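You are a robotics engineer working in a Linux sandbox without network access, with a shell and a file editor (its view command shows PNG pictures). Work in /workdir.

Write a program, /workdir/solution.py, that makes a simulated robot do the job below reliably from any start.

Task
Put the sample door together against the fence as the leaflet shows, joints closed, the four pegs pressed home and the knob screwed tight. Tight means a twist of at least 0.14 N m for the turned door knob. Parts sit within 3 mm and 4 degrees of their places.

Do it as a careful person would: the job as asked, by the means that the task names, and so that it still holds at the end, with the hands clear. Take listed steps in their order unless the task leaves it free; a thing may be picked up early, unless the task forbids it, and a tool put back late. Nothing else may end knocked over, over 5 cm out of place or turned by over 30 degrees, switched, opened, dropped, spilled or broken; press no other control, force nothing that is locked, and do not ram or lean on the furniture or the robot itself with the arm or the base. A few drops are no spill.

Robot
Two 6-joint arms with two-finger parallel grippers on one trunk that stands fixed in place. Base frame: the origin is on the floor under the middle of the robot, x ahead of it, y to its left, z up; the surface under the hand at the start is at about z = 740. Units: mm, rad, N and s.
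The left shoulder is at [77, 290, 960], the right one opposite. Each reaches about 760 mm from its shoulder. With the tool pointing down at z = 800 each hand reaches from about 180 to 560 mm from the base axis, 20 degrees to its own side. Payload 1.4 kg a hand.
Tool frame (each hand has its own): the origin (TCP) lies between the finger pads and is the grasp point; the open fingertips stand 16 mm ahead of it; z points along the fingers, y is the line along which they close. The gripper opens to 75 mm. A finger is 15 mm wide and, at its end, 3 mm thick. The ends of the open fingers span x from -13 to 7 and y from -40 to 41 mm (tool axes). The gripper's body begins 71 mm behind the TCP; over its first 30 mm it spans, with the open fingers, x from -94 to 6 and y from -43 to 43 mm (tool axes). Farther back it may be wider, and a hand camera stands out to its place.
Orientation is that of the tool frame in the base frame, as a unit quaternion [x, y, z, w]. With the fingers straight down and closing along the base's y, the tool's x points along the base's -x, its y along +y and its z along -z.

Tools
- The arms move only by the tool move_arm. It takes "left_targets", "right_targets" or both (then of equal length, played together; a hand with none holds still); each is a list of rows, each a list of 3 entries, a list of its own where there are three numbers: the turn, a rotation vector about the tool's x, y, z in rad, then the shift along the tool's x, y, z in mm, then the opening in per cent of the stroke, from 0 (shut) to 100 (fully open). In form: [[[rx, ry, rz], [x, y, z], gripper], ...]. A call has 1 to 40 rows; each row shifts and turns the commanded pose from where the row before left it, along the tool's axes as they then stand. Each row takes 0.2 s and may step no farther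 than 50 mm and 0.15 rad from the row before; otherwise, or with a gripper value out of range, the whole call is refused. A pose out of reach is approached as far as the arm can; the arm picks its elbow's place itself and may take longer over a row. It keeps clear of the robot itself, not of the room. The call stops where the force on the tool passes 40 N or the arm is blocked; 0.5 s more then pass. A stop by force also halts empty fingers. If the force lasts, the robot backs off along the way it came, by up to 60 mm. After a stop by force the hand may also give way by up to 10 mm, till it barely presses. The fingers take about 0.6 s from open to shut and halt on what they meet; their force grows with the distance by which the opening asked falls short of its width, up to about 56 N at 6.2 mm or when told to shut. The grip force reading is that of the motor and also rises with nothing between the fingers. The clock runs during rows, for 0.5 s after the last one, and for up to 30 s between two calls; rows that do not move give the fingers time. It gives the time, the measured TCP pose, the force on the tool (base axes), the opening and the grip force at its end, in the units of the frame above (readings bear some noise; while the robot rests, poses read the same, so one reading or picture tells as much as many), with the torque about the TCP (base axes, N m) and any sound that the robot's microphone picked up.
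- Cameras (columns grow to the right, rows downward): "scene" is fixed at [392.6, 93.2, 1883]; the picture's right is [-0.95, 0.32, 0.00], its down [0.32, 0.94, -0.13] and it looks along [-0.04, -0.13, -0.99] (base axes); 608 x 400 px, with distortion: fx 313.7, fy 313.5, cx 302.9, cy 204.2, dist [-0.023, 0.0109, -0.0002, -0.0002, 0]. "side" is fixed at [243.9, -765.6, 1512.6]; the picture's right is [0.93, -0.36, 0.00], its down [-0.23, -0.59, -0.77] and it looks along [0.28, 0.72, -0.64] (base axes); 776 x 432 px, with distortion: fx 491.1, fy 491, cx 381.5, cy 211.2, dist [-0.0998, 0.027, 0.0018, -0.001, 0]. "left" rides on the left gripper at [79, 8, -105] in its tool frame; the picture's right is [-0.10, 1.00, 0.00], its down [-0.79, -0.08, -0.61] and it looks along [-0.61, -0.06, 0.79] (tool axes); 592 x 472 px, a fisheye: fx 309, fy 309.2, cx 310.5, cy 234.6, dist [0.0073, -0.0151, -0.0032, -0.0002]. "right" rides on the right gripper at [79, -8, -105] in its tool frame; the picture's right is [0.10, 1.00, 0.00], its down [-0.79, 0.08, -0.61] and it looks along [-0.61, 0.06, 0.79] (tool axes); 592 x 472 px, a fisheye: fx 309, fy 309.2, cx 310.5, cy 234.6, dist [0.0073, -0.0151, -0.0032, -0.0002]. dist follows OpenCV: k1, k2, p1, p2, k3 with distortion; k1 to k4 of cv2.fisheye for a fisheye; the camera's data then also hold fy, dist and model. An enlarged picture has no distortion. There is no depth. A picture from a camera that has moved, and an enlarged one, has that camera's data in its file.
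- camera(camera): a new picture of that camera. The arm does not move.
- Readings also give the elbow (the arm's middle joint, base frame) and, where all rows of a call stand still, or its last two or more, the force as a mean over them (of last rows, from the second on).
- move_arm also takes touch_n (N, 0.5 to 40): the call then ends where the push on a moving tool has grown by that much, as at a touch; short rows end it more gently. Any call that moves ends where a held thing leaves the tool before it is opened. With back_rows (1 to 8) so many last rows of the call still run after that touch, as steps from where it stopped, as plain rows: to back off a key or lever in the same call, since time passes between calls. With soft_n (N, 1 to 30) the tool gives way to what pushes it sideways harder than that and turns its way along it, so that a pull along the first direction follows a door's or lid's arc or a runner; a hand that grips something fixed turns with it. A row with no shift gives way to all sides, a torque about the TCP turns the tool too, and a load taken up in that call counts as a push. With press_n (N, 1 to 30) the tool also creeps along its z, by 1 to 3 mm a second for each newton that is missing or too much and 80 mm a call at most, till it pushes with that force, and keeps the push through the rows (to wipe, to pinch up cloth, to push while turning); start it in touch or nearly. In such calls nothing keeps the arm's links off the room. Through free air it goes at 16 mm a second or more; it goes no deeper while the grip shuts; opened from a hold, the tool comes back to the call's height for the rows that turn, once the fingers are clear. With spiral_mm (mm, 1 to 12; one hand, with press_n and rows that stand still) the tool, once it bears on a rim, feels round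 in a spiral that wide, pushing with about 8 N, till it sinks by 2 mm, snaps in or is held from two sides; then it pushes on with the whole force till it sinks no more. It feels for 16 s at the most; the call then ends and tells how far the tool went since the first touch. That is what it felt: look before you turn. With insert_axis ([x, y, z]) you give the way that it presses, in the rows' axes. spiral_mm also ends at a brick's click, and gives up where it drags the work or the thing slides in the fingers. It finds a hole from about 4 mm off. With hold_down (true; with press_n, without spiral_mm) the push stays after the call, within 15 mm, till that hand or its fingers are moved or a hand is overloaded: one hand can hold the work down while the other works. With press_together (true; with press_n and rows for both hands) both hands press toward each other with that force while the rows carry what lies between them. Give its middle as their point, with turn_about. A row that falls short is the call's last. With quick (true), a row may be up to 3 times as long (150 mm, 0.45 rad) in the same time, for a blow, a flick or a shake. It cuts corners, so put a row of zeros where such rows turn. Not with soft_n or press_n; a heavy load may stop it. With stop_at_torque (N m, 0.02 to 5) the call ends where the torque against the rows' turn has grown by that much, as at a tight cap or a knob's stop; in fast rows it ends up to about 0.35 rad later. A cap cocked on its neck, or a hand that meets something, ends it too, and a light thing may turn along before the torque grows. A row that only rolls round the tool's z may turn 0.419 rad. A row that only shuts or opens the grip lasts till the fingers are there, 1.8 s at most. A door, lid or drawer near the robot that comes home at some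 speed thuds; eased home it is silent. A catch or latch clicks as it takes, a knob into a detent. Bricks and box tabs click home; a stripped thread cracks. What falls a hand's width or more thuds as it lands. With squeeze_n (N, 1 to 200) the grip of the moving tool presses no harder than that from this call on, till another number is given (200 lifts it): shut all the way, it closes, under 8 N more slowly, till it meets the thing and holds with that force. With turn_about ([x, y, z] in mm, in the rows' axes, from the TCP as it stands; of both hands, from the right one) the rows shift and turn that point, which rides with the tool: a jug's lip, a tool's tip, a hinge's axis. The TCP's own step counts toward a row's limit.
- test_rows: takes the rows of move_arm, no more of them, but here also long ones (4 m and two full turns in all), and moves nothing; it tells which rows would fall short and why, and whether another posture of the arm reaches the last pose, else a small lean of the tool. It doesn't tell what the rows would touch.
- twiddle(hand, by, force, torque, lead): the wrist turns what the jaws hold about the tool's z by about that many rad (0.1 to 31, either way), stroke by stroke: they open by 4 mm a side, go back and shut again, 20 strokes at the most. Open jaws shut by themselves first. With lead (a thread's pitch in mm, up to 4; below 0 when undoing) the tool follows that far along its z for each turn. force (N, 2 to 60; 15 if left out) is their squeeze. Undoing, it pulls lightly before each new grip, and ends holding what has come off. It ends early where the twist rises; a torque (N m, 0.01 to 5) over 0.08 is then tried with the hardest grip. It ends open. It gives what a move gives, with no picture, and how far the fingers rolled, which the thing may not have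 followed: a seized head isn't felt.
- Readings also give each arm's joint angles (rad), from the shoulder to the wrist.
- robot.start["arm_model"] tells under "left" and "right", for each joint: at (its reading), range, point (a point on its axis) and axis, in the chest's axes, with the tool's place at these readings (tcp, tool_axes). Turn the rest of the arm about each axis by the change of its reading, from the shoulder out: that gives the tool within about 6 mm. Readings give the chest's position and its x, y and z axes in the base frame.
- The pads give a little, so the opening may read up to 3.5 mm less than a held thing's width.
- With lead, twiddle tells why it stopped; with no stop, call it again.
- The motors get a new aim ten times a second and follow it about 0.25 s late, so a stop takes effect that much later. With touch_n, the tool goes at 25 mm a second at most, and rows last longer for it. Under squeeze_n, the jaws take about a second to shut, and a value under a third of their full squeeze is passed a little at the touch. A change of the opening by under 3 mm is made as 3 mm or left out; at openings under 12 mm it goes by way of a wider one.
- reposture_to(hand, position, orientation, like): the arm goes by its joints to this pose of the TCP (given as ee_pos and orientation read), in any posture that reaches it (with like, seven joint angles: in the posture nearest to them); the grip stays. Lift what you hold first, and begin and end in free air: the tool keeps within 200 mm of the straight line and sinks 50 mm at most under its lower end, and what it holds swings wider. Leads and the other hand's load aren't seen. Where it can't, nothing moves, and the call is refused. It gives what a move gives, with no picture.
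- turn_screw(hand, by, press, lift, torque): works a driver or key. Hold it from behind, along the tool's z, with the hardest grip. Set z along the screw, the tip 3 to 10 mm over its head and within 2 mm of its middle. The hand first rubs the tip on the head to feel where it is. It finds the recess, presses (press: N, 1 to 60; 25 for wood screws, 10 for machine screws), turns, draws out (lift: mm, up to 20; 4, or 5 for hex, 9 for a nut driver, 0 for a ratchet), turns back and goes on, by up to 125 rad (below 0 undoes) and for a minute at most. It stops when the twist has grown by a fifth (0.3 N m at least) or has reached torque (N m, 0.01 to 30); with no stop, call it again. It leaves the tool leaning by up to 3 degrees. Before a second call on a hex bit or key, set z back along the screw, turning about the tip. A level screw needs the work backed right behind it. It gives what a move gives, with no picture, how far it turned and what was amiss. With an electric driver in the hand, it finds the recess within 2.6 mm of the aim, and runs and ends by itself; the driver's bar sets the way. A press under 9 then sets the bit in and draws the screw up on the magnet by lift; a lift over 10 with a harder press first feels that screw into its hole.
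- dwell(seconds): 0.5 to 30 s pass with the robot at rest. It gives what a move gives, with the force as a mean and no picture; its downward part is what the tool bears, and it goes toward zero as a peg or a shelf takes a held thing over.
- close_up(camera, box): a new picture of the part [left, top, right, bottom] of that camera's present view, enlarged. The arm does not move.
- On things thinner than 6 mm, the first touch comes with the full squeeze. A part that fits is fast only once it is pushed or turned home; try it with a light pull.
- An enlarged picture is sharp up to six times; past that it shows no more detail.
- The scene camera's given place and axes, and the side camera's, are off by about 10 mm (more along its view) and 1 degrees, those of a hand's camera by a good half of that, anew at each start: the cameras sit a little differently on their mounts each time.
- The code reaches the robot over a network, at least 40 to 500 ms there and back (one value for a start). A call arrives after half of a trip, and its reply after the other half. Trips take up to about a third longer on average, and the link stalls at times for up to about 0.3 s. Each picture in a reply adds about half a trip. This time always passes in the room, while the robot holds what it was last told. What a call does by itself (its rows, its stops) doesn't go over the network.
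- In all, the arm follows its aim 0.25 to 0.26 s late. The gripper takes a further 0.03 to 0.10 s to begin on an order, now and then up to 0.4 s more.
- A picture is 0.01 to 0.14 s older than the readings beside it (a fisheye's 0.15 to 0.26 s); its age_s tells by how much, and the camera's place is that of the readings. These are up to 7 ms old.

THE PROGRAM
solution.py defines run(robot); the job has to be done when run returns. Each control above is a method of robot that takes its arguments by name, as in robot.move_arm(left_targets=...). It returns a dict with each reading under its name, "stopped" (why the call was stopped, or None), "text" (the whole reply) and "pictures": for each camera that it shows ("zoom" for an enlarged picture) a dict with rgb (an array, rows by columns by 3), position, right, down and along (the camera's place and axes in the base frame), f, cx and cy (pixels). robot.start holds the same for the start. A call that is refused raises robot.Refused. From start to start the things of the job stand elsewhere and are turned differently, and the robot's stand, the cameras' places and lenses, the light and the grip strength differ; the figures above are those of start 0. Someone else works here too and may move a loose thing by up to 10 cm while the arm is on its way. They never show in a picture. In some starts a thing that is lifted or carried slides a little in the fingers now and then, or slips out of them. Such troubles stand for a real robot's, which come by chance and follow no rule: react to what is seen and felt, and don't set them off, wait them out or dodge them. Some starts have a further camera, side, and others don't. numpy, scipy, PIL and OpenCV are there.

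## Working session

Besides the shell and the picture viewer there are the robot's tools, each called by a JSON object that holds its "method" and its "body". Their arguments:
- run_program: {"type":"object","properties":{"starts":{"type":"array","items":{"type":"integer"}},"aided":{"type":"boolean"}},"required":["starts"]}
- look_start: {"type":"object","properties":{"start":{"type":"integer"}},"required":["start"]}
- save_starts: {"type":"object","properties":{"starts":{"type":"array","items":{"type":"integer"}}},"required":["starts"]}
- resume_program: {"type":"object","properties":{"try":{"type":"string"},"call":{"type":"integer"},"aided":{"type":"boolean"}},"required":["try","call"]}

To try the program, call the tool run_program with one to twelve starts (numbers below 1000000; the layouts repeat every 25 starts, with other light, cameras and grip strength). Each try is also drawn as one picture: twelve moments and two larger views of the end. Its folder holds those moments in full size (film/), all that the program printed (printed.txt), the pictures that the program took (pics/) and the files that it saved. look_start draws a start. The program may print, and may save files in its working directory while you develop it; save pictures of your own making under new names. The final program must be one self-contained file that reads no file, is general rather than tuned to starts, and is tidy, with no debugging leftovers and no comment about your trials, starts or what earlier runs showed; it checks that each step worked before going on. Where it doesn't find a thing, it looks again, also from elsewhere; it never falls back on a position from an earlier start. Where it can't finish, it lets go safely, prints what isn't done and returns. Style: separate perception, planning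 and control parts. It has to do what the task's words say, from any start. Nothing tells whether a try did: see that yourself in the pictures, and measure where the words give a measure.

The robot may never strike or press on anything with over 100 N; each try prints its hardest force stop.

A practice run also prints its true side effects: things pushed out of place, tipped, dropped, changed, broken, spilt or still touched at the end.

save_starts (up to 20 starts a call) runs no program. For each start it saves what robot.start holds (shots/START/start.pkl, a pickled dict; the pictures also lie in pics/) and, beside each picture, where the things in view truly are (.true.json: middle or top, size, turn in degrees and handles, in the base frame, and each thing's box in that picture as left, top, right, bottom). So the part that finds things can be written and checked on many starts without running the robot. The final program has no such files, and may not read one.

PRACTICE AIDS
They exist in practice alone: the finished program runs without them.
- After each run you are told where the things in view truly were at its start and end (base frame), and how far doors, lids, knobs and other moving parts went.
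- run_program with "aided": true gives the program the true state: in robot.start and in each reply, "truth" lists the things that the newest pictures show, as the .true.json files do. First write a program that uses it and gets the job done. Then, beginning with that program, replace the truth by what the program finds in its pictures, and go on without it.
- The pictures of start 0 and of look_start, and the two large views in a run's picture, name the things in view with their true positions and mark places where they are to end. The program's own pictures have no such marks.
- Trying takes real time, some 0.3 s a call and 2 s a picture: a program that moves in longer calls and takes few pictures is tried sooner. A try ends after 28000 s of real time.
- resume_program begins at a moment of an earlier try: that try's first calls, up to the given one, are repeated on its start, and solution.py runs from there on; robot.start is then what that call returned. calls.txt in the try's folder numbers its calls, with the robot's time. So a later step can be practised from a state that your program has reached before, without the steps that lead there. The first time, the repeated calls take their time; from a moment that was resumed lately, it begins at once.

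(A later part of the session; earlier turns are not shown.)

```bash
cd /workdir && cat src/60_skills*
```

```text
# ----------------------------------------------------------------------------
# Control: handling the parts
# ----------------------------------------------------------------------------

PARKED = np.array([-1.05, 0.0, 1.8, 1.3, math.pi / 2, 0.0])
LOOKOUTS = ((-40, 90, 130, 0, 0.3), (-90, 130, 100, -1.2, 0.2), (-20, 250, 90, 0, 0.3), (-20, 380, 150, 0, 0.4),
            (-140, 380, 130, 0, 0), (-140, 200, 130, 0, 0), (-140, 20, 130, 0, 0))
COARSE = spread(1.5, 1.2, 1.3, 1.5)
UNKNOWN_HEIGHT = spread(0.3, 0.01, 2, 0.03)
UP = np.array([0.0, 0.0, 1.0])
HOVER = 3.5
SLIDING_FORCE = 6.0
ON_LINE = 0.8
TIGHT = 0.2
PITCH = 0.7
PEG_SEAT = 3.0
HARDEST_PUSH = 51
SLIPPING_SQUEEZE = 32


class Worker:
    """Picks, places and pushes parts with one hand at a time, while the other keeps out of the way."""

    def __init__(self, robot):
        self.robot = robot
        self.bench = Bench(robot)
        self.arms = [Arm(robot, side) for side in ("left", "right")]
        self.planner = Planner(self.arms, self.bench)
        for arm in self.arms:
            arm.calibration = Calibration(arm.chain, self.bench.kit_pose)

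    def lift_needed(self, arm, tool):
        """How far a tool pose has to rise till the hand, and what it holds, clear everything on the kit."""
        points = [carry(tool, finger_shape(0).corners), carry(tool, HAND.corners)]
        if arm.held:
            points.append(carry(tool @ arm.hold, arm.held.shape.corners))
        tops = [carry(part.pose, part.shape.corners)[:, 2].max() + 14 for part in self.bench.parts]
        return max([TRAVEL_HEIGHT] + tops) - np.vstack(points)[:, 2].min()

    def lift_off(self, arm):
        """Lift a held part a little. A peg that sits tight in its holder is pulled; anything else that sticks is left."""
        start = arm.tool
        in_holder = arm.held.kind == "peg" and abs(arm.load[1, 3] - HOLDER_Y) < 10
        for pull in (0, 5, 10, 15) if in_holder else (0,):
            arm.line(raised(start, 20), 7, pull * UP, arm.hold[:3, 3])
            if arm.tool[2, 3] > start[2, 3] + 9:
                return
        kind = arm.held.kind
        arm.line(start, force=NO_FORCE)
        self.let_go(arm)
        raise Trouble(f"the {kind} is stuck")

    def rise(self, arm):
        if arm.held and self.lift_needed(arm, arm.tool) > 30:
            self.lift_off(arm)
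        height = self.lift_needed(arm, arm.tool)
        if height > 5:
            high = raised(arm.tool, height)
            if arm.calibration.margins(np.array([arm.tool, high])).min() > 0.01:
                arm.line(high, pace=10)
            else:
                arm.dip(-height, TIP)

    def park(self, arm):
        if not arm.parked:
            self.rise(arm)
            arm.swing(arm.calibration.tool(PARKED, arm.play), pace=40)
            arm.parked = True

    def survey(self):
        for arm in self.arms:
            self.park(arm)
        self.bench.survey()

    def look_out(self, arm, x, y, z, yaw, tilt):
        """Look at the arm's own side of the kit from high up, or from as near to there as is easy. Gives the view."""
        tools = np.array([pointing(x - 15 * step, arm.sign * (y + 10 * step), z, arm.sign * yaw, tilt + 0.05 * abs(step))
                          for step in (0, 1, -1, 2, -2, 3, -3, 4, 5)])
        arm.swing(tools[np.argmax(np.minimum(arm.calibration.margins(tools), 0.2))])
        return self.bench.look(arm)[0]

    def employ(self, arm):
        """Get a hand ready to move over the kit. The first time, it gets its bearings."""
        for other in self.arms:
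            if other is not arm:
                self.park(other)
        arm.parked = False
        if arm.mount is None:
            arm.calibration = Calibration(arm.chain, self.bench.kit_pose)
            for lookout in LOOKOUTS[:3]:
                self.look_out(arm, *lookout)
        self.rise(arm)

    def scout(self, kind):
        """Look for a missing part with the hands' cameras."""
        for arm, lookout in itertools.product(self.arms, LOOKOUTS):
            if self.bench.missing(kind):
                self.employ(arm)
                with contextlib.suppress(Trouble):
                    self.bench.find_missing([self.look_out(arm, *lookout)])

    def travel(self, arm, tool):
        """Go over a tool pose. A load that juts out toward the leaflet is drawn back first."""
        self.employ(arm)
        jutting = carry(arm.load, arm.held.shape.corners)[:, 0].max() - KIT_HALF[0] if arm.held else 0
        if jutting > 10:
            arm.line(shifted(arm.tool, x=-jutting), pace=20)
        arm.swing(raised(tool, max(self.lift_needed(arm, tool), 15)))

    def reach_for(self, arm, part, tool):
        """Go over a tool pose, given in a part's frame, and look. Tells if the part lies as was thought."""
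        planned = grip_frame(arm, part.kind, part.pose)
        self.travel(arm, planned @ tool)
        self.bench.inspect(arm, part)
        return np.all(np.abs(gap(planned, grip_frame(arm, part.kind, part.pose))) < spread(5, 5))

    def pick(self, arm, part, grip):
        """Shut the fingers on a part under the hand, and see how they hold it."""
        arm.set_opening(grip.opening)
        arm.line(raised(grip_frame(arm, part.kind, part.pose) @ grip.tool, 22))
        if self.bench.look(arm, part)[1].shares[part] < 0.25:
            raise Trouble(f"the {part.kind} has gone from under the hand")
        frame = grip_frame(arm, part.kind, part.pose)
        if grip.opening - grip.width < 12:
            arm.settle(raised(frame @ grip.tool, 20), spread(1, 1, 2, 1.5), TIP)
        arm.line(frame @ grip.tool, pace=5)
        arm.settle(frame @ grip.tool, COARSE if part.kind in FLAT_PARTS else spread(0.9, 3, 1, 1.2))
        if part.kind in ROUND_PARTS:
            part.pose = frame
        if part.kind == "peg" and part.has_fallen:
            arm.dip(carry(arm.tool, finger_shape(0).corners)[:, 2].min() - part.bottom, TIP)
        arm.shut()
        if not grip.width - 7 < arm.opening < grip.width + 3:
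            raise Trouble(f"the fingers missed the {part.kind}")
        self.bench.parts.remove(part)
        arm.held, arm.hold = part, clamped(part.kind, inverse(arm.tool) @ part.pose)
        part.doubt = spread(1.2, 1, 0.2, 0.6) if is_level(part) else spread(3, 6)
        self.bench.look(arm)
        part.doubt = np.maximum(part.doubt, spread(1.5, 1.5))

    def take(self, part, goal, aside=False):
        """Pick a part up in a grip that serves at its goal, and give the arm; or only put it aside.

        On the way it may be drawn nearer, or set down for a new grip.
        """
        for _ in range(8):
            plan = self.planner.fetch(part, goal, aside)
            if plan is None:
                self.draw_near(part, goal)
                continue
            arm, grip, final = plan
            if arm.mount is None:
                self.employ(arm)
            elif self.reach_for(arm, part, grip.tool):
                self.pick(arm, part, grip)
                if final:
                    return arm
                self.set_down(arm, goal, aside)
                if aside:
                    return None
            elif aside:
                return None
        raise Trouble(f"the {part.kind} doesn't stay where it is seen")

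    def draw_near(self, part, goal):
        plan = self.planner.drag(part, goal) if part.kind in ("board", "tongued stile") else None
        if plan is None:
            raise Trouble(f"no hand can take the {part.kind}")
        self.shove(part, lambda: plan[1], plan[0])

    def set_down(self, arm, goal, aside=False):
        """Put the held part on a free piece of the mat."""
        self.rise(arm)
        self.bench.look(arm)
        plan = self.planner.parking(arm, goal, aside)
        if not plan:
            raise Trouble(f"there is no free place for the {arm.held.kind}")
        arm.hold = inverse(plan[1].tool)
        self.put(arm, lambda: plan[2], spread(3, 3, 1.5, 1.5))

    def holding_at(self, arm, place):
        """The tool's pose that has the held part at a place."""
        return grip_frame(arm, arm.held.kind, place) @ inverse(arm.hold)

    def carry_to(self, arm, aim):
        """Carry the held part to over its aim, and look from there."""
        self.travel(arm, self.holding_at(arm, aim()))
        self.bench.look(arm)
        if arm.held.kind in FLAT_PARTS:
            above = self.holding_at(arm, raised(aim(), THICKNESS + 6))
            arm.line(above)
            arm.settle(above, 2 * COARSE)
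        arm.line(self.holding_at(arm, raised(aim(), HOVER + 2)), pace=6)

    def line_up(self, arm, aim, tolerance, point=(0, 0, 0)):
        """Hold a point of the part just so over its aim that a dip will end there."""
        for _ in range(3):
            self.bench.look(arm)
            lever = carry(arm.hold, point)
            target = shifted(self.holding_at(arm, aim()), *(HOVER * arm.plunge(lever)))
            if arm.is_at(target, 1.3 * tolerance, lever, dipping=True):
                return
            arm.settle(target, tolerance, lever, dipping=True)

    def put(self, arm, aim, tolerance, point=(0, 0, 0)):
        """Set the held part down on the mat. The aim is a function, as every look may correct it."""
        self.carry_to(arm, aim)
        self.line_up(arm, aim, tolerance, point)
        for _ in range(3 if arm.held.kind in FLAT_PARTS else 6):
            height = gap(aim(), arm.load)[2]
            if height > 0.6 or arm.held.kind in ROUND_PARTS:
                arm.dip(max(height + 0.6, 1.5 * (arm.held.kind in ROUND_PARTS)), arm.hold[:3, 3])
            if height - gap(aim(), arm.load)[2] < 0.4 and height < 3:
                break
        load = arm.load
        if lean_of(load) > 0.6:
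            self.let_go(arm, shifted(load, z=-Body(arm.held.kind, load).bottom), level_doubt(4, 5))
        else:
            self.let_go(arm, flat(*load[:2, 3], yaw_of(load)), level_doubt(1.5, 1))

    def let_go(self, arm, place=None, doubt=UNKNOWN_HEIGHT):
        """Open the fingers on a part that rests at a place, or else level where the hand has it, and see where it is."""
        part, load = arm.held, arm.load
        arm.held = None
        self.bench.parts.append(part)
        part.pose = place if place is not None else load if lean_of(load) > 0.6 else facing(load, yaw_of(load))
        part.doubt = doubt
        arm.set_opening(arm.opening + 2 + 2 * FINGER_ROOM)
        self.rise(arm)
        self.bench.look(arm, part)

    def withdraw(self, arm, x):
        """Draw the held part back out of the frame, turning it straight about the end that is least far in."""
        load = arm.load
        yaw = round(yaw_of(load) / math.pi) * math.pi
        behind = load[0, 3] - abs(math.sin(yaw_of(load))) * arm.held.shape.high[1]
        for place in (behind, min(x, behind)):
            arm.line(self.holding_at(arm, flat(place, load[1, 3], yaw, load[2, 3] + 0.5)), 3, NO_FORCE)
        self.bench.unsettle()

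    def get_behind(self, part, aim, face, along, run_up=6):
        """Set the fingers off a face of a flat part. Gives the arm, and its tool's pose in the part's frame at the touch."""
        back = flat(*np.multiply(face, run_up))
        for _ in range(3):
            way = self.planner.can_push(part, face, along, aim())
            if way is None:
                raise Trouble(f"no hand can push the {part.kind}")
            arm, grip = way
            if self.reach_for(arm, part, back @ grip.tool):
                arm.set_opening(grip.opening)
                start = part.pose @ back
                arm.line(start @ grip.tool, pace=6)
                arm.settle(start @ grip.tool, spread(1.2, 1, 1.3, 1.5), TIP)
                error = arm.error(start @ grip.tool, TIP)[:3] @ start[:3, :2]
                return arm, shifted(grip.tool, *-error * np.abs(face[::-1]))
        raise Trouble(f"the {part.kind} doesn't stay where it is seen")

    def push_along(self, arm, part, tool, place, face, limit, tolerance, force=0.0):
        """Push a part toward a place, with the tool at a pose in its frame, and note how far it should have got."""
        start, direction = part.pose, -place[:3, :2] @ face
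        arm.drive(start @ tool, place @ tool, direction, limit, tolerance, force)
        whole = gap(start, place)[:3] @ direction
        done = max(whole - arm.error(place @ tool, TIP)[:3] @ direction, 0)
        part.pose, part.doubt = blend(start, place, min(done / max(whole, 0.5), 1.2)), level_doubt(2.5, 2)
        self.bench.unsettle()

    def back_off(self, arm, part, face):
        arm.line(shifted(arm.tool, *part.pose[:3, :3] @ (6 * face[0], 6 * face[1], 4)), force=NO_FORCE)
        self.rise(arm)
        self.bench.look(arm, part)

    def guide(self, arm, part, aim, tool, face, mouth, slack):
        """Push a stile up to the tips of both tenons and over them, looking after each step. Tells if it went on well."""
        for x in (mouth - 4, mouth + 3, mouth + 7):
            if part.pose[0, 3] < mouth and abs(aim()[1, 3] - part.pose[1, 3]) > slack:
                return False
            if part.pose[0, 3] < x - 1.5:
                self.push_along(arm, part, tool, flat(x, part.pose[1, 3]), face, 3, 0.8)
                self.bench.look(arm, part)
                if part.pose[0, 3] < x - 2.5 and x > mouth or abs(yaw_of(part.pose)) > 0.025:
                    return False
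        return True

    def shove(self, part, aim, face, force=0.0, along=0, mouth=None, slack=0.0):
        """Slide a flat part over the mat to its aim, with the fingers against a face, and press it there with a force."""
        arm, tool = self.get_behind(part, aim, face, along)
        if mouth is None or self.guide(arm, part, aim, tool, face, mouth, slack):
            self.push_along(arm, part, tool, aim(), face, max(force, SLIDING_FORCE), 3.5, force)
        self.back_off(arm, part, face)

    def inch(self, part, aim, face, along=0):
        """Push a flat part by a few millimetres, bit by bit, till it is seen to be at its aim."""
        arm, tool = self.get_behind(part, aim, face, along)
        direction = -part.pose[:3, :2] @ face
        for _ in range(5):
            self.bench.look(arm, part)
            left = gap(part.pose, aim())[:3] @ direction
            if left < 0.6:
                break
            touching = arm.error(part.pose @ tool, TIP)[:3] @ direction < 0.5
            contact = inverse(part.pose) @ arm.tool if touching else tool
            self.push_along(arm, part, contact, shifted(part.pose, *direction * (0.9 * left)), face, SLIDING_FORCE, 0.6)
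        self.back_off(arm, part, face)

    def gather(self, frame):
        """Push the boards after the frame as it moves on, but not so far that they take the stile off the rails."""
        start, end = flat(-45, 0), flat(-13, 0)
        if self.planner.can_push(frame, REAR, 0, frame.pose @ start):
            arm, tool = self.get_behind(frame, lambda: frame.pose @ start, REAR, 0, run_up=45)
            arm.line(frame.pose @ end @ tool, 5, NO_FORCE)
            self.back_off(arm, frame, REAR)

    def steer(self, rail, grips, place):
        """Set one end of a rail sideways to where a pose has it, by shutting the fingers round that end."""
        way = self.planner.way(rail, grips, [place])
        if way is None:
            raise Trouble("no hand can reach the end of the rail")
        arm, grip = way
        self.travel(arm, place @ grip.tool)
        arm.set_opening(grip.opening)
        arm.line(place @ grip.tool, pace=6)
        self.bench.look(arm)
        arm.settle(place @ grip.tool, np.r_[2, 0.5, spread(0, 1.5, 1.5, 2)[2:]], TIP)
        arm.set_opening(grip.width - 0.5)
        arm.set_opening(grip.opening)
        self.bench.unsettle()
        self.rise(arm)
        self.bench.look(arm, rail)

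    def seek(self, arm, aim):
        """Lower the held peg till it goes into its hole, or the knob till it drops over the stud."""
        for _ in range(3):
            self.carry_to(arm, aim)
            seeker = Seeker()
            for _ in range(4):
                self.line_up(arm, lambda: shifted(aim(), *seeker.best()), spread(0.4, 5, 1.2, 1.3))
                for _ in range(2):
                    if gap(aim(), arm.load)[2] > -2.5:
                        arm.dip(gap(aim(), arm.load)[2] + 4, arm.hold[:3, 3])
                if arm.held.kind == "peg" and self.sink(arm, aim()) > 5.5:
                    return
                eye = self.bench.look(arm)[0].pose[:3, 3]
                foot, rim = arm.held.pose[:3, 3], aim()[:3, 3]
                if arm.held.kind == "knob" and foot[2] < rim[2] - 2.2:
                    return
                touching = eye + (foot - eye) * (eye[2] - rim[2]) / (eye[2] - foot[2])
                arm.hold = inverse(arm.tool) @ shifted(arm.load, *(touching - foot))
                seeker.missed((touching - rim)[:2])
                arm.dip(-HOVER, arm.hold[:3, 3])
        raise Trouble(f"the {arm.held.kind} doesn't find its seat")

    def sink(self, arm, hole):
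        """Let the held peg down its hole with a light push. Gives how deep it has gone."""
        force = 0.0
        while force < 9 and arm.load[2, 3] > PEG_SEAT + 0.5:
            height = arm.load[2, 3]
            target = self.holding_at(arm, pose((*hole[:2, 3], max(height - 4, PEG_SEAT - 2))))
            arm.line(target, 2, -force * UP, arm.hold[:3, 3])
            if arm.load[2, 3] > height - 1.5:
                force += 4
        arm.relax()
        return hole[2, 3] - arm.load[2, 3]

    def press(self, arm, snaps):
        """Press the held peg harder and harder till more snaps than these have been heard, or the robot stops the push.

        A push that leans away from the shoulder bends the soft wrist less. What is still too much for it is given as
        a short thrust.
        """
        joints, point = arm.joints, carry(arm.hold, (0, 0, (THICKNESS - PEG_SEAT) / 2))
        outward, steady = rotation((0, 0, arm.calibration.bearing(arm.load))), NO_FORCE
        with contextlib.suppress(Trouble):
            for force in itertools.takewhile(lambda _: arm.snaps == snaps, range(9, HARDEST_PUSH + 1, 3)):
                pushes = [outward @ (share, 0, -1) * force for share in (0.05, 0.1, 0.15, 0.2)]
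                bearable = [push for push in pushes if arm.can_push(joints, push, point)]
                if bearable:
                    steady = bearable[0]
                    arm.push(joints, steady, point)
                else:
                    arm.thrust(joints, steady, pushes[-1], point)
        arm.push(joints, NO_FORCE, point)
        self.bench.unsettle()

    def start_thread(self, arm, stud):
        """Set the held knob on the stud and turn it with a push, so that its thread takes."""
        tool = flat(0, 0, -heading(inverse(arm.hold))) @ inverse(arm.hold)
        first, last = self.planner.sweep(arm, stud(), tool)
        arm.hold = inverse(flat(0, 0, first - arm.calibration.bearing(stud())) @ tool)
        self.seek(arm, stud)
        arm.line(arm.tool, force=-4 * UP, point=arm.hold[:3, 3])
        arm.orbit(arm.tool, arm.load[:3, 3], last - first, force=-8 * UP)
        arm.relax()
        self.bench.unsettle()
        self.bench.look(arm)
        if arm.load[2, 3] > STUD_TOP - 4:
            raise Trouble("the knob hasn't gone down over the stud")
        self.let_go(arm)

    def close_on(self, arm, knob, stud, tool, squeeze):
        """Look at the knob between the open fingers, and shut them on it."""
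        knob.pose, knob.doubt = pose((*stud()[:2, 3], knob.pose[2, 3])), spread(0.7, 0.01, 1.5, 0.03)
        self.bench.unsettle()
        self.bench.look(arm, knob)
        arm.settle(facing(knob.pose, heading(arm.tool)) @ tool, spread(1, 10, 1.3, 1.5))
        arm.shut(squeeze)
        if not 24 < arm.opening < 34:
            raise Trouble("the fingers missed the knob")

    def screw(self, arm, knob, stud, grip):
        """Screw the knob down, stroke by stroke, in a grip that slips once it is tight.

        A first stroke with open fingers shows how much of the twist comes from the arm's own friction.
        """
        first, last = self.planner.sweep(arm, knob.pose, grip.tool)
        self.travel(arm, facing(knob.pose, first) @ grip.tool)
        arm.set_opening(grip.opening)
        self.bench.look(arm)
        arm.line(facing(knob.pose, first) @ grip.tool, pace=5)
        arm.orbit(facing(knob.pose, first) @ grip.tool, knob.pose[:3, 3], last - first)
        friction, squeeze, tight_strokes = arm.twist, SLIPPING_SQUEEZE, 0
        for _ in range(math.ceil(12 * math.tau / (first - last))):
            arm.orbit(facing(knob.pose, last) @ grip.tool, knob.pose[:3, 3], first - last)
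            self.close_on(arm, knob, stud, grip.tool, squeeze)
            push = 6 if knob.pose[2, 3] > STUD_TOP - 7.5 else 2
            arm.orbit(arm.tool, knob.pose[:3, 3], last - first, PITCH * (last - first) / math.tau, -push * UP)
            tight_strokes = tight_strokes + 1 if arm.twist - friction > TIGHT else 0
            if not tight_strokes and knob.pose[2, 3] < THICKNESS + 1 and arm.twist - friction > TIGHT / 2:
                squeeze += 6
            arm.relax()
            arm.set_opening(grip.opening)
            if tight_strokes == 2:
                break
        self.bench.unsettle()
        self.rise(arm)
        self.bench.look(arm, knob)
        if tight_strokes < 2 or knob.pose[2, 3] > THICKNESS + 2:
            raise Trouble("the knob hasn't come tight on its seat")

    def recover(self):
        """After trouble, get both hands empty and clear of the parts."""
        self.bench.stale = True
        for arm in (arm for arm in self.arms if not arm.parked):
            if arm.held and arm.is_shut:
                arm.held.pose, arm.held.doubt = arm.load, UNKNOWN_HEIGHT
                self.bench.parts += [arm.held] * bool(arm.held.bottom < ground(self.bench.bodies, arm.held.middle))
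                arm.held = None
            if arm.held:
                self.unload(arm)
            else:
                arm.relax()
                arm.set_opening(arm.opening + 10)
            self.rise(arm)

    def take_bearings(self, arm):
        """Look through a hand's camera. If that doesn't show what it should, stand aside and look for the frame."""
        try:
            self.bench.look(arm)
        except Trouble:
            aside = flat(-40, 300 * arm.sign)
            turn = arm.calibration.bearing(aside) - arm.calibration.bearing(arm.tool)
            arm.swing(facing(aside, turn) @ shifted(arm.tool, *-arm.tool[:2, 3]))
            self.bench.find_frame(self.bench.overview())

    def unload(self, arm):
        """Let go of a part safely: where it is if it stands on something, else on a free piece of the mat."""
        arm.relax()
        part = arm.held
        part.pose = arm.load
        clear = part.bottom - float(ground(self.bench.bodies, part.middle))
        if clear > 2:
            try:
                self.rise(arm)
                self.take_bearings(arm)
                return self.set_down(arm, Goal([], usual_grips(part.kind)), aside=True)
            except Trouble:
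                if not arm.held or arm.is_shut:
                    raise
            part.pose = arm.load
            arm.line(raised(arm.tool, float(ground(self.bench.bodies, part.middle)) - part.bottom), force=NO_FORCE)
        return self.let_go(arm)
```

```bash
cd /workdir && cat src/40_planning*
```

```text
# ----------------------------------------------------------------------------
# Planning: grips
# ----------------------------------------------------------------------------

DOWN = np.diag([-1.0, 1.0, -1.0])
FINGERTIP = 16.0
STROKE = 75.0
TRAVEL_HEIGHT = 50.0
FINGER_ROOM = 8.0
FINGER_BACKS = 1.8
JOINT_ROOM = 0.06
LAYING_ROOM = 2.0
HOME = 2.5
REAR = (-1, 0)
TURNING_TILT = 11
HAND = Shape([Solid(box((-94, 6), both(43), (-71, -101)), BLACK), Solid(box((60, 100), both(30), (-90, -125)), BLACK)],
             step=8)
SPINS = [flat(0, 0, angle) for angle in np.radians(np.arange(0, 360, 15))]


def pointing(x, y, z, yaw, tilt):
    """A tool pose with the fingertips over (x, y) and z above the ground, swung forward by tilt."""
    turn = rotation((0, 0, yaw)) @ rotation((0, -tilt, 0)) @ DOWN
    return pose((x, y, z + 6.5 * abs(math.sin(tilt))), turn) @ pose((0, 0, -FINGERTIP))


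def raised(place, height):
    return shifted(place, z=height)


def facing(place, yaw):
    """A level pose at the same point."""
    return flat(*place[:2, 3], yaw, place[2, 3])


def levelled(place):
    """A flat part's pose, tipped level about its middle."""
    middle = carry(place, (0, 0, THICKNESS / 2))
    return flat(*middle[:2], yaw_of(place), middle[2] - THICKNESS / 2)


def clamped(kind, hold):
    """How a part lies in the hand once the pads have shut on it: square to them and midway between."""
    if kind in FLAT_PARTS or abs(hold[1, 2]) > 0.7:
        axis = hold[:3, np.abs(hold[1, :2]).argmax() if kind in FLAT_PARTS else 2]
        turn = rotation(np.cross(axis * np.sign(axis[1]), (0, 1, 0)))
    else:
        turn = rotation(np.cross(hold[:3, 2], unit(hold[:3, 2] * (1, 0, 1))))
    middle = SHAPES[kind].middle
    return pose(carry(hold, middle) * (1, 0, 1), turn @ hold[:3, :3]) @ pose(-middle)


class Grip:
    """A way to hold or push a part: the tool's pose in the part's frame, the opening to come with and a cost."""

    def __init__(self, tool, width, cost, room=FINGER_ROOM):
        self.tool = tool
        self.width = width
        self.opening = width + 2 * room
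        self.cost = cost


@functools.lru_cache(maxsize=None)
def flat_grips(kind, offsets=(0, -25, 25, -50, 50), tilts=(0, 10, 20, 30, 40), height=3, room=FINGER_ROOM):
    """Grips across a flat part, along its length and with the hand leaning along it."""
    shape = SHAPES[kind]
    size = shape.high - shape.low
    along = 0.0 if size[0] > size[1] else math.pi / 2
    return [Grip(flat(*shape.middle[:2], yaw) @ pointing(offset + 7 * math.tan(tilt), 0, height, 0, tilt),
                 size[:2].min(), (offset / 45) ** 2 + 2 * (tilt - 0.1) ** 2 + (height - 3 + FINGER_ROOM - room) / 3, room)
            for yaw, offset, tilt in itertools.product((along, along + math.pi), offsets, np.radians(tilts))]


def awkward_grips(part):
    """Shallow and narrow grips for a flat part that is hemmed in, rolled with it if it leans."""
    tipped = inverse(levelled(part.pose)) @ part.pose
    grips = []
    for share in (0,) if is_level(part) else (0, 0.5, 1):
        for height, room in itertools.product((3, 6, 9), (8, 5, 3.5)):
            for grip in flat_grips(part.kind, (0, -35, 35, -65, 65), (0, 20, 35), height, room):
                tool = blend(pose((0, 0, 9)), tipped @ pose((0, 0, 9)), share) @ pose((0, 0, -9)) @ grip.tool
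                section = carry(inverse(tool) @ tipped, part.shape.points)
                section = section[np.abs(section[:, 0]) < 12]
                across = section[section[:, 2] < FINGERTIP - 2, 1]
                if len(across) and np.ptp(across) > np.ptp(section[:, 1]) - 6:
                    centred = tool @ pose((0, (section[:, 1].max() + section[:, 1].min()) / 2, 0))
                    grips.append(Grip(centred, np.ptp(section[:, 1]), grip.cost + 2 * lean_of(tipped) * (1 - share), room))
    return grips


def pinching(x, z, tilt, floor=0.0):
    """A tool pose with the pads on a point in the plane y = 0, as far as the floor allows."""
    height = max(z - 8.5 * math.cos(tilt) - 6.5 * abs(math.sin(tilt)), floor + 1.6)
    return pointing(x + 8.5 * math.sin(tilt), 0, height, 0, tilt)


@functools.lru_cache(maxsize=None)
def round_grips(kind, tilts):
    """Grips on the top of a peg, which leave its foot free to enter a hole, or round the head of the knob."""
    grips = []
    for yaw, tilt in itertools.product(np.radians((0, -30, 30, -60, 60, -90, 90)), np.radians(tilts)):
        tool = pointing(2.3 - 6.1 * math.cos(tilt), 0, 21, 0, tilt) if kind == "peg" else pinching(0, KNOB_HEAD, tilt)
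        grips.append(Grip(flat(0, 0, yaw) @ tool, 8 if kind == "peg" else 31, yaw ** 2 + tilt ** 2))
    return grips


def fallen_grips(part, resting):
    """Grips on a round part that has fallen over, in which it can be put on the mat in a resting pose.

    They go across it, with the hand leaning along it, or on its ends; on the neck of a knob that is upside down.
    """
    axis, size = part.pose[:3, 2], part.shape.high - part.shape.low
    along = math.atan2(axis[1], axis[0])
    if axis[2] < -0.9:
        ways = [(1, 22, yaw, 0) for yaw in np.radians(np.arange(0, 360, 30))]
    else:
        ways = [(size[2] - 7.5, size[0], along + math.pi, 0), (size[2] - 7.5, size[0], along, 3)]
        ways += [(size[2] / 2, size[2], along + turn, 0.5) for turn in both(math.pi / 2)]
    tilts = np.radians((-43, -39, -35, -20, 0, 20, 35, 40, 42, 44, 47, 50))
    grips = []
    for (height, width, yaw, cost), tilt, (shift, room) in itertools.product(ways, tilts, ((0, 8), (0, 4), (-4.5, 8), (4.5, 8))):
        x, y, z = carry(part.pose, (0, 0, height))
        tool = inverse(part.pose) @ flat(x, y, yaw) @ pinching(shift, z, tilt, part.bottom)
        if any(hand_fits(raised(resting, -KIT_HEIGHT) @ spin @ tool, width + 2 * room, []) for spin in SPINS):
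            grips.append(Grip(tool, width, cost + 3 * tilt ** 2 + abs(shift) / 4 + (FINGER_ROOM - room) / 4, room))
    return grips


def on_its_side(kind):
    """The pose in which a round part is laid down, with a little room under it for the fingertips."""
    return raised(leaning_over(kind, math.pi / 2), LAYING_ROOM)


def usual_grips(kind):
    return flat_grips(kind) if kind in FLAT_PARTS else round_grips(kind, (0, TURNING_TILT, 20, 28, 35, 40, 45))


@functools.lru_cache(maxsize=None)
def pushers(shape, face, along=0):
    """Ways to set the fingers against the side of a flat thing that faces along (x, y), so far along that side.

    They are wide open on a long side that faces along x, nearly shut on a rail's line and shut on a side toward y.
    Where there is no other way, the hand stands crosswise.
    """
    part = Body("part", np.eye(4), shape=shape)
    if face[1]:
        spot, opening, tilts = (along, 0), 0.0, (0, 10, 20, 30, 40, 47)
    elif shape is SHAPES["rail"] or abs(along) >= HOLE_Y:
        spot, opening, tilts = (0, along or 1), 12.0, (10, 16, 22, 28, 35, 42)
    else:
        spot, opening, tilts = (0, along), STROKE, (0, 5, 10, 15, 20, 25, 32, 40, 47)
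    outward = np.array([*face, 0.0])
    grips = []
    crosswise = itertools.product(both(math.pi / 2), np.radians((0, 10))) if opening < STROKE else ()
    for yaw, tilt in (*itertools.product((0, math.pi), np.radians(tilts)), *crosswise):
        ahead = 12 * math.tan(tilt) * math.cos(yaw) * abs(face[1])
        tool = pointing(spot[0] + ahead, spot[1], 4.5, yaw, tilt)
        fingers = carry(tool, finger_shape(opening).points)
        fingers, away = fingers[fingers[:, 2] < THICKNESS], np.max(shape.corners @ outward) + 30
        for step, count in ((4, 75), (0.2, 21)):
            touching = depth_in(part, fingers + (away - step * np.arange(count))[:, None, None] * outward).max(axis=1) > 0
            away -= step * (touching.argmax() - 1)
        if touching.any():
            away += FINGER_BACKS * abs(tool[:3, 1] @ outward) - 0.2
            cost = 3 * (tilt - 0.55 + 0.3 * abs(face[1])) ** 2 + 5 * abs(math.sin(yaw))
            grips.append(Grip(shifted(tool, *away * outward), opening, cost, room=0))
    return grips


def footing(shape):
    """The middle of a flat thing's sole, and the mean square of the sole's distance from there."""
    sole = shape.points[shape.points[:, 2] < 0.1, :2]
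    return sole.mean(axis=0), sole.var(axis=0).sum()


def front_corners(place):
    """The corners of the frame that belong against the fence, with the frame at a pose."""
    return carry(place, [(FENCE_X, y, 0) for y in both(130)])


def sliding(frame, face, along, way):
    """The step, in its own axes, that friction lets the frame take when a spot on one of its faces is pushed so far.

    A push through the middle of its sole shifts it, and one off the middle turns it too.
    """
    middle, inertia = footing(frame.shape)
    lever = along - middle[abs(face[0])]
    shift = way / (1 + lever ** 2 / inertia)
    turn = shift * lever * (face[0] - face[1]) / inertia
    return flat(*middle, turn / 2) @ flat(*np.multiply(face, -shift), turn / 2) @ flat(*-middle)


@functools.lru_cache(maxsize=None)
def tenon_grips(end):
    """Ways to take the tenon at a rail's +x or -x end between the fingertips."""
    return [Grip(pointing(end * 91, 1, 4, math.pi * (end > 0), tilt), 24, 3 * (tilt - 0.45) ** 2, room=13)
            for tilt in np.radians((10, 20, 27, 35, 42))]


@functools.lru_cache(maxsize=None)
def shoulder_grips(end):
    """Ways to take a rail across, close to the shoulder at its +x or -x end."""
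    return [Grip(pointing(end * 60, 0, 4, math.pi * (end < 0), tilt), 37, 3 * (tilt - 0.3) ** 2)
            for tilt in np.radians((10, 20, 30, 40, 47))]


# ----------------------------------------------------------------------------
# Planning: which hand, which grip and by way of where
# ----------------------------------------------------------------------------

LANE = Body("lane", np.eye(4), shape=Shape([Solid(box((-165, FENCE_X), both(142), (-20, 40)), UNKNOWN)], step=500))


def room(points, bodies):
    """At least how far points lie from all these bodies."""
    centre = points.mean(axis=0)
    reach = np.linalg.norm(points - centre, axis=1).max() + 15
    near = [body for body in bodies
            if np.linalg.norm(body.middle - centre) < reach + np.linalg.norm(body.shape.high - body.shape.low) / 2]
    return min([15.0, points[:, 2].min() + KIT_HEIGHT] + [-depth_in(body, points).max() for body in near])


def outline_of(part, place, height=13.5):
    """Points round a part, at a height where they meet the other things on the mat."""
    return carry(place, part.shape.points[::5] * (1, 1, 0) + (0, 0, height))


def hand_fits(tool, opening, bodies):
    fingers = carry(tool, finger_shape(float(round(opening))).points[::3])
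    return room(fingers, bodies) > 1.5 and room(carry(tool, HAND.points), bodies) > 10


def grip_frame(arm, kind, place):
    """The frame that a part's grips are given in: level for a flat part, facing the arm for a round one that stands."""
    if kind not in ROUND_PARTS:
        return levelled(place)
    return facing(place, arm.calibration.bearing(place)) if lean_of(place) < 0.6 else place


def fits_at(arm, kind, grip, places, bodies):
    return all(hand_fits(grip_frame(arm, kind, place) @ grip.tool, grip.opening, bodies) for place in places)


def strain(arm, kind, grips, places):
    """For each grip and place, a cost that grows as the joints near their ends, there or above it."""
    tools = np.array([grip_frame(arm, kind, place) for place in places]) @ np.array([grip.tool for grip in grips])[:, None]
    high = tools.copy()
    high[..., 2, 3] += TRAVEL_HEIGHT
    margins = arm.calibration.margins(np.array([tools, high]).reshape(-1, 4, 4)).reshape(2, *tools.shape[:2]).min(axis=0)
    costs = np.where(margins > JOINT_ROOM, 0.1 / np.maximum(margins, JOINT_ROOM) ** 1.3, np.inf)
    return costs + np.array([[grip.cost] for grip in grips]) + 0.4 * arm.parked


class Planner:
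    """Chooses hands, grips and places for what the bench shows."""

    def __init__(self, arms, bench):
        self.arms = arms
        self.bench = bench

    def way(self, part, grips, places, arms=None):
        """The arm and grip that serve best at all these poses of a part, with room for the fingers; None if none does."""
        bodies = self.bench.others(part)
        rated = [(cost, arm, grip) for arm in (arms or self.arms) if grips
                 for cost, grip in zip(strain(arm, part.kind, grips, places).max(axis=1), grips) if cost < np.inf]
        for _, arm, grip in sorted(rated, key=lambda option: option[0]):
            if fits_at(arm, part.kind, grip, places, bodies):
                return arm, grip
        return None

    def sweep(self, arm, knob, tool):
        """The headings between which a hand can turn a knob: its left and right ends."""
        yaws = arm.calibration.bearing(knob) + np.radians(np.arange(-130, 131, 5))
        margins = arm.calibration.margins(np.array([facing(knob, yaw) @ tool for yaw in yaws]))
        runs = [list(run) for good, run in itertools.groupby(range(len(yaws)), lambda i: margins[i] > 0.12) if good]
        longest = max(runs, key=len, default=[0])
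        return yaws[longest[-1]], yaws[longest[0]]

    def free_places(self, part, aside, lying):
        """Poses in which a part rests on the mat with room all round it; aside means out of the door's way."""
        bodies = self.bench.others(part) + [LANE] * aside
        yaws = np.radians((0, 90, 180, 270) if part.kind in FLAT_PARTS else (90, 135, 180, 225, 270) if lying else (0,))
        resting = on_its_side(part.kind) if lying else np.eye(4)
        places = []
        for x, y, yaw in itertools.product(range(-120, 101, 20), range(-390, 391, 30), yaws):
            points = outline_of(part, flat(x, y, yaw))
            if np.all(np.abs(points[:, :2]) < KIT_HALF - 4 - 30 * lying) and room(points, bodies) > 13:
                places.append(flat(x, y, yaw) @ resting)
        return places

    def leg(self, part, arms, grips, ends, places):
        """For each place, the least cost of carrying a part between it and the ends in one grip."""
        costs, bodies = [np.full(len(places), np.inf)], self.bench.others(part)
        for arm in arms:
            at_ends = strain(arm, part.kind, grips, ends).max(axis=1) if ends else np.array([grip.cost for grip in grips])
            best = [index for index in np.argsort(at_ends)[:12 if ends else 24]
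                    if at_ends[index] < np.inf and fits_at(arm, part.kind, grips[index], ends, bodies)]
            if best:
                chosen = [grips[index] for index in best]
                costs += list(np.maximum(strain(arm, part.kind, chosen, places), at_ends[best, None]))
        return np.min(costs, axis=0)

    def stopover(self, part, goal, aside, holder=None, lying=False):
        """Where to set a part down so that it can go on to its goal: the arm, the grip and the place; None if nowhere.

        A round part that is in the hand may be thought of as spun about its axis.
        """
        if holder:
            spins = SPINS if part.kind in ROUND_PARTS else SPINS[:1]
            tool = inverse(holder.hold)
            if part.kind in FLAT_PARTS:
                tool = raised(tool, max(0, 2 - carry(tool, finger_shape(STROKE).corners)[:, 2].min()))
            arms, grips, starts = [holder], [Grip(spin @ tool, holder.opening, 0) for spin in spins], []
        else:
            arms, grips, starts = self.arms, usual_grips(part.kind), [part.pose]
        places = self.free_places(part, aside, lying)
        if not places:
            return None
        total = self.leg(part, arms, grips, starts, places)
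        total += np.minimum(self.leg(part, self.arms, goal.grips, goal.places, places), 50)
        total += [sum(np.linalg.norm(gap(place, end)[:3]) for end in (part.pose, *goal.places[:1])) / 600 for place in places]
        plans = []
        for index in np.argsort(total)[:60 if holder else 15]:
            way = self.way(part, grips, [*starts, places[index]], arms) if total[index] < np.inf else None
            plans += [(*way, places[index])] if way else []
            about = [shifted(places[index], x, y, -LAYING_ROOM) for x in both(6) for y in both(6)]
            if way and (not lying or self.way(part, goal.grips, about)):
                return plans[-1]
        return next(iter(plans), None)

    def parking(self, arm, goal, aside):
        """Where to set down what a hand holds. A round part that it can't stand up is laid so that it can be next."""
        part = arm.held
        plan = self.stopover(part, goal, aside, arm) or (aside and self.stopover(part, goal, False, arm))
        if plan or part.kind in FLAT_PARTS:
            return plan
        righting = fallen_grips(Body(part.kind, leaning_over(part.kind, math.pi / 2)), np.eye(4))
        return self.stopover(part, Goal([], righting), True, arm, lying=True)

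    def fetch(self, part, goal, aside=False):
        """How to pick a part up: the arm, the grip and whether that grip serves at the goal; None if it can't be done."""
        if part.has_fallen:
            way = (self.way(part, fallen_grips(part, np.eye(4)), [part.pose])
                   or self.way(part, fallen_grips(part, on_its_side(part.kind)), [part.pose]))
            return way and (*way, False)
        if is_level(part):
            way = None if aside else self.way(part, goal.grips, [part.pose, *goal.places])
            if way:
                return *way, True
            way = self.stopover(part, goal, aside)
            if way:
                return *way[:2], False
        way = self.way(part, awkward_grips(part) if part.kind in FLAT_PARTS else usual_grips(part.kind), [part.pose])
        return way and (*way, False)

    def drag(self, part, goal):
        """Where to draw a board or stile that lies out of reach: the face to draw by and the place; None if nowhere."""
        side = 1 if part.pose[0, 0] > 0 else -1
        best = None
        for distance in range(20, 141, 20):
            place = part.pose @ flat(-side * distance, 0)
            points = outline_of(part, place)
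            if room(points, self.bench.others(part)) < 6 or points[:, 0].min() < -KIT_HALF[0]:
                break
            if self.way(part, flat_grips(part.kind), [place]):
                best = (side, 0), place
                if self.way(part, flat_grips(part.kind, tilts=(0, 10, 20, 30)), [shifted(place, x=20), *goal.places]):
                    break
        return best

    def can_push(self, part, face, along, place):
        return self.way(part, pushers(part.shape, face, along), [part.pose @ flat(*np.multiply(face, 6)), place])

    def slide(self, frame):
        """The push that brings the frame best in line with the stops and meets nothing: the face, where on it and the step.

        From behind it is pushed on the rails' lines only, as they would stay behind otherwise.
        """
        middle, bodies = np.r_[footing(frame.shape)[0], 0], self.bench.others(frame)
        least = min(room(outline_of(frame, frame.pose, 7), bodies) - 0.3, 3)
        sides = (-40, round(middle[0]) - 15, 105)
        spots = {REAR: both(HOLE_Y), (1, 0): (0, *both(HOLE_Y)), (0, -1): sides, (0, 1): sides}
        pushes = [(face, along, sliding(frame, face, along, way))
                  for face in spots for along in spots[face] for way in (7, 12, 18, 24, 32)]

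        def cost(push):
            place = frame.pose @ push[2]
            front = front_corners(place)[:, 0].max() - (STOP_X - 15)
            overhang = max(-KIT_HALF[0] - 35 - carry(place, frame.shape.corners)[:, 0].min(), 0)
            return math.hypot(max(-0.3 * front, 2 * front), 2 * overhang, carry(place, middle)[1], 180 * yaw_of(place))
        for face, along, step in sorted(pushes, key=cost):
            places = [frame.pose @ blend(np.eye(4), step, share) for share in (0.5, 1)]
            if all(room(outline_of(frame, place, 7), bodies) > least for place in places):
                if self.can_push(frame, face, along, places[-1]):
                    return face, along, step
        return None


# ----------------------------------------------------------------------------
# Planning: the door
# ----------------------------------------------------------------------------

class Goal:
    """The poses in which a part has to be held, and the grips that will do for that."""

    def __init__(self, places, grips):
        self.places = places
        self.grips = grips


class Slot:
    """Where a flat part belongs. It is set down at the entry and pushed along x; at the mouth it meets the frame."""

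    def __init__(self, name, kind, place, entry, mouth):
        self.name = name
        self.kind = kind
        self.place = place
        self.entry = shifted(place, x=entry - place[0, 3])
        self.mouth = mouth
        self.rear = -1 if place[0, 0] > 0 else 1
        self.rear_face = (self.rear, 0)
        self.goal = Goal([self.entry], flat_grips(kind))

    def lacking(self, part):
        """How far a part is short of its place."""
        return self.place[0, 3] - part.pose[0, 3]

    def has_on_track(self, part):
        off = gap(self.place, part.pose)
        return (part.kind == self.kind and is_level(part) and np.all(np.abs(off[1:]) < spread(10, 8, 3)[1:])
                and self.entry[0, 3] - 15 < part.pose[0, 3] < self.place[0, 3] + 6)


SLOTS = [Slot("the grooved stile", "grooved stile", flat(112, 0), 76, 84),
         Slot("the right rail", "rail", flat(21, -111), -11, -3),
         Slot("the left rail", "rail", flat(21, 111, math.pi), -11, -3),
         *(Slot(f"board {number + 1}", "board", flat(75 - 36 * number, 0), -103, -62) for number in range(4)),
         Slot("the tongued stile", "tongued stile", flat(-70, 0), -112, -97)]
GROOVED, RAILS, BOARDS, TONGUED = SLOTS[0], SLOTS[1:3], SLOTS[3:7], SLOTS[7]
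HOLES = [(slot, side) for slot in (GROOVED, TONGUED) for side in both(1)]


class Door:
    """Tells from the bench how far the door has got."""

    def __init__(self, bench):
        self.bench = bench

    @property
    def is_pegged(self):
        return any(part.kind == "peg" for part in self.bench.built_in)

    def built(self):
        """The parts that are built in, by their slots."""
        return {slot: part for slot in SLOTS for part, place in self.bench.built_in.items() if np.all(place == slot.place)}

    def is_astray(self):
        """Whether the frame has left its place between the stops."""
        return any(not slot.has_on_track(part) or slot is GROOVED and slot.lacking(part) > 12
                   for slot, part in self.built().items())

    def filled(self):
        """The part in each slot, or on its way in, up to the first empty slot."""
        parts = self.built()
        for slot in () if self.is_astray() else (slot for slot in SLOTS if slot not in parts):
            found = [part for part in self.bench.parts if slot.has_on_track(part) and part not in parts.values()]
            if not found:
                break
            parts[slot] = min(found, key=slot.lacking)
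        return parts

    def note_progress(self):
        """The parts that have come home, one after the other, are built in."""
        for slot, part in itertools.takewhile(lambda pair: pair[0].lacking(pair[1]) <= HOME, self.filled().items()):
            self.bench.built_in[part] = slot.place

    def loose(self):
        filled = self.filled()
        placed = [*filled.values(), *self.bench.built_in]
        if TONGUED in filled:
            placed += [self.standing_at("peg", self.hole(slot, side, filled[slot])) for slot, side in HOLES]
            placed.append(self.standing_at("knob", self.stud(filled[TONGUED])))
        return [part for part in self.bench.parts if part not in placed]

    def strays(self):
        """Loose parts that are in the door's way, or that lean on another part. The highest come first."""
        def leaning(part):
            others = self.bench.others(part, self.bench.kit)
            return not is_level(part) and room(carry(part.pose, part.shape.points), others) < 2 < part.middle[2] - 9
        found = [part for part in self.loose() if leaning(part) or depth_in(LANE, carry(part.pose, part.shape.points)).max() > 0]
        return sorted(found, key=lambda part: -part.middle[2])

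    def tenon(self, slot, part, end):
        """The middle of the tip of a rail's front (1) or rear (-1) tenon."""
        return carry(part.pose, (-end * slot.rear * 99, 1, THICKNESS / 2))

    def middle_line(self, slot):
        """The y along which a slot's part has to come in."""
        parts = self.filled()
        if slot in RAILS and GROOVED in parts:
            return slot.place[1, 3] + parts[GROOVED].pose[1, 3]
        if slot is not GROOVED and all(rail in parts for rail in RAILS):
            return np.mean([self.tenon(rail, parts[rail], -1)[1] for rail in RAILS])
        return slot.place[1, 3]

    def entry(self, slot):
        return shifted(slot.entry, y=self.middle_line(slot) - slot.entry[1, 3])

    def straight(self, slot, rail):
        """A rail's pose if it lay square to its mortise, as far in as it is."""
        return shifted(slot.place, x=-slot.lacking(rail), y=self.filled()[GROOVED].pose[1, 3])

    def home(self, slot, part):
        """Where to push a part: to its place, but along its own line as long as it is short of the mouth."""
        stile = self.filled().get(GROOVED)
        if slot is TONGUED:
            return shifted(slot.place, y=self.middle_line(slot) if part.pose[0, 3] < slot.mouth + 12 else part.pose[1, 3])
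        return slot.place if slot is GROOVED or stile is None else shifted(slot.place, y=stile.pose[1, 3])

    def hole(self, slot, side, stile=None):
        """The top of a peg's hole, in a stile that is in its place unless it is given."""
        inset = HOLE_INSET if slot is TONGUED else -HOLE_INSET
        return pose(carry(stile.pose if stile else slot.place, (inset, side * HOLE_Y, THICKNESS)))

    def stud(self, stile=None):
        return pose(carry(stile.pose if stile else TONGUED.place, (0, 0, STUD_TOP)))

    def standing_at(self, kind, place):
        """The peg that stands in a hole, or the knob on the stud; None if there is none."""
        for part in self.bench.of_kind(kind):
            off = part.pose[:3, 3] - place[:3, 3]
            if not part.has_fallen and np.linalg.norm(off[:2]) < 6 and off[2] < -2:
                return part
        return None


class Seeker:
    """Where a hole or the stud may truly lie, relative to where it is seen."""

    CAPTURE = 0.85

    def __init__(self):
        self.spots = np.array(list(itertools.product(np.arange(-3, 3.1, 0.25), repeat=2)))
        self.chances = np.exp(-0.5 * np.square(self.spots / 0.8).sum(axis=1))

    def caught(self, offsets, blur):
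        return ndtr((self.CAPTURE - np.linalg.norm(self.spots - offsets[..., None, :], axis=-1)) / blur)

    def best(self):
        return self.spots[np.argmax(self.caught(self.spots, 0.5) @ self.chances)]

    def missed(self, offset):
        self.chances *= 1 - 0.9 * self.caught(offset, 0.25)
```

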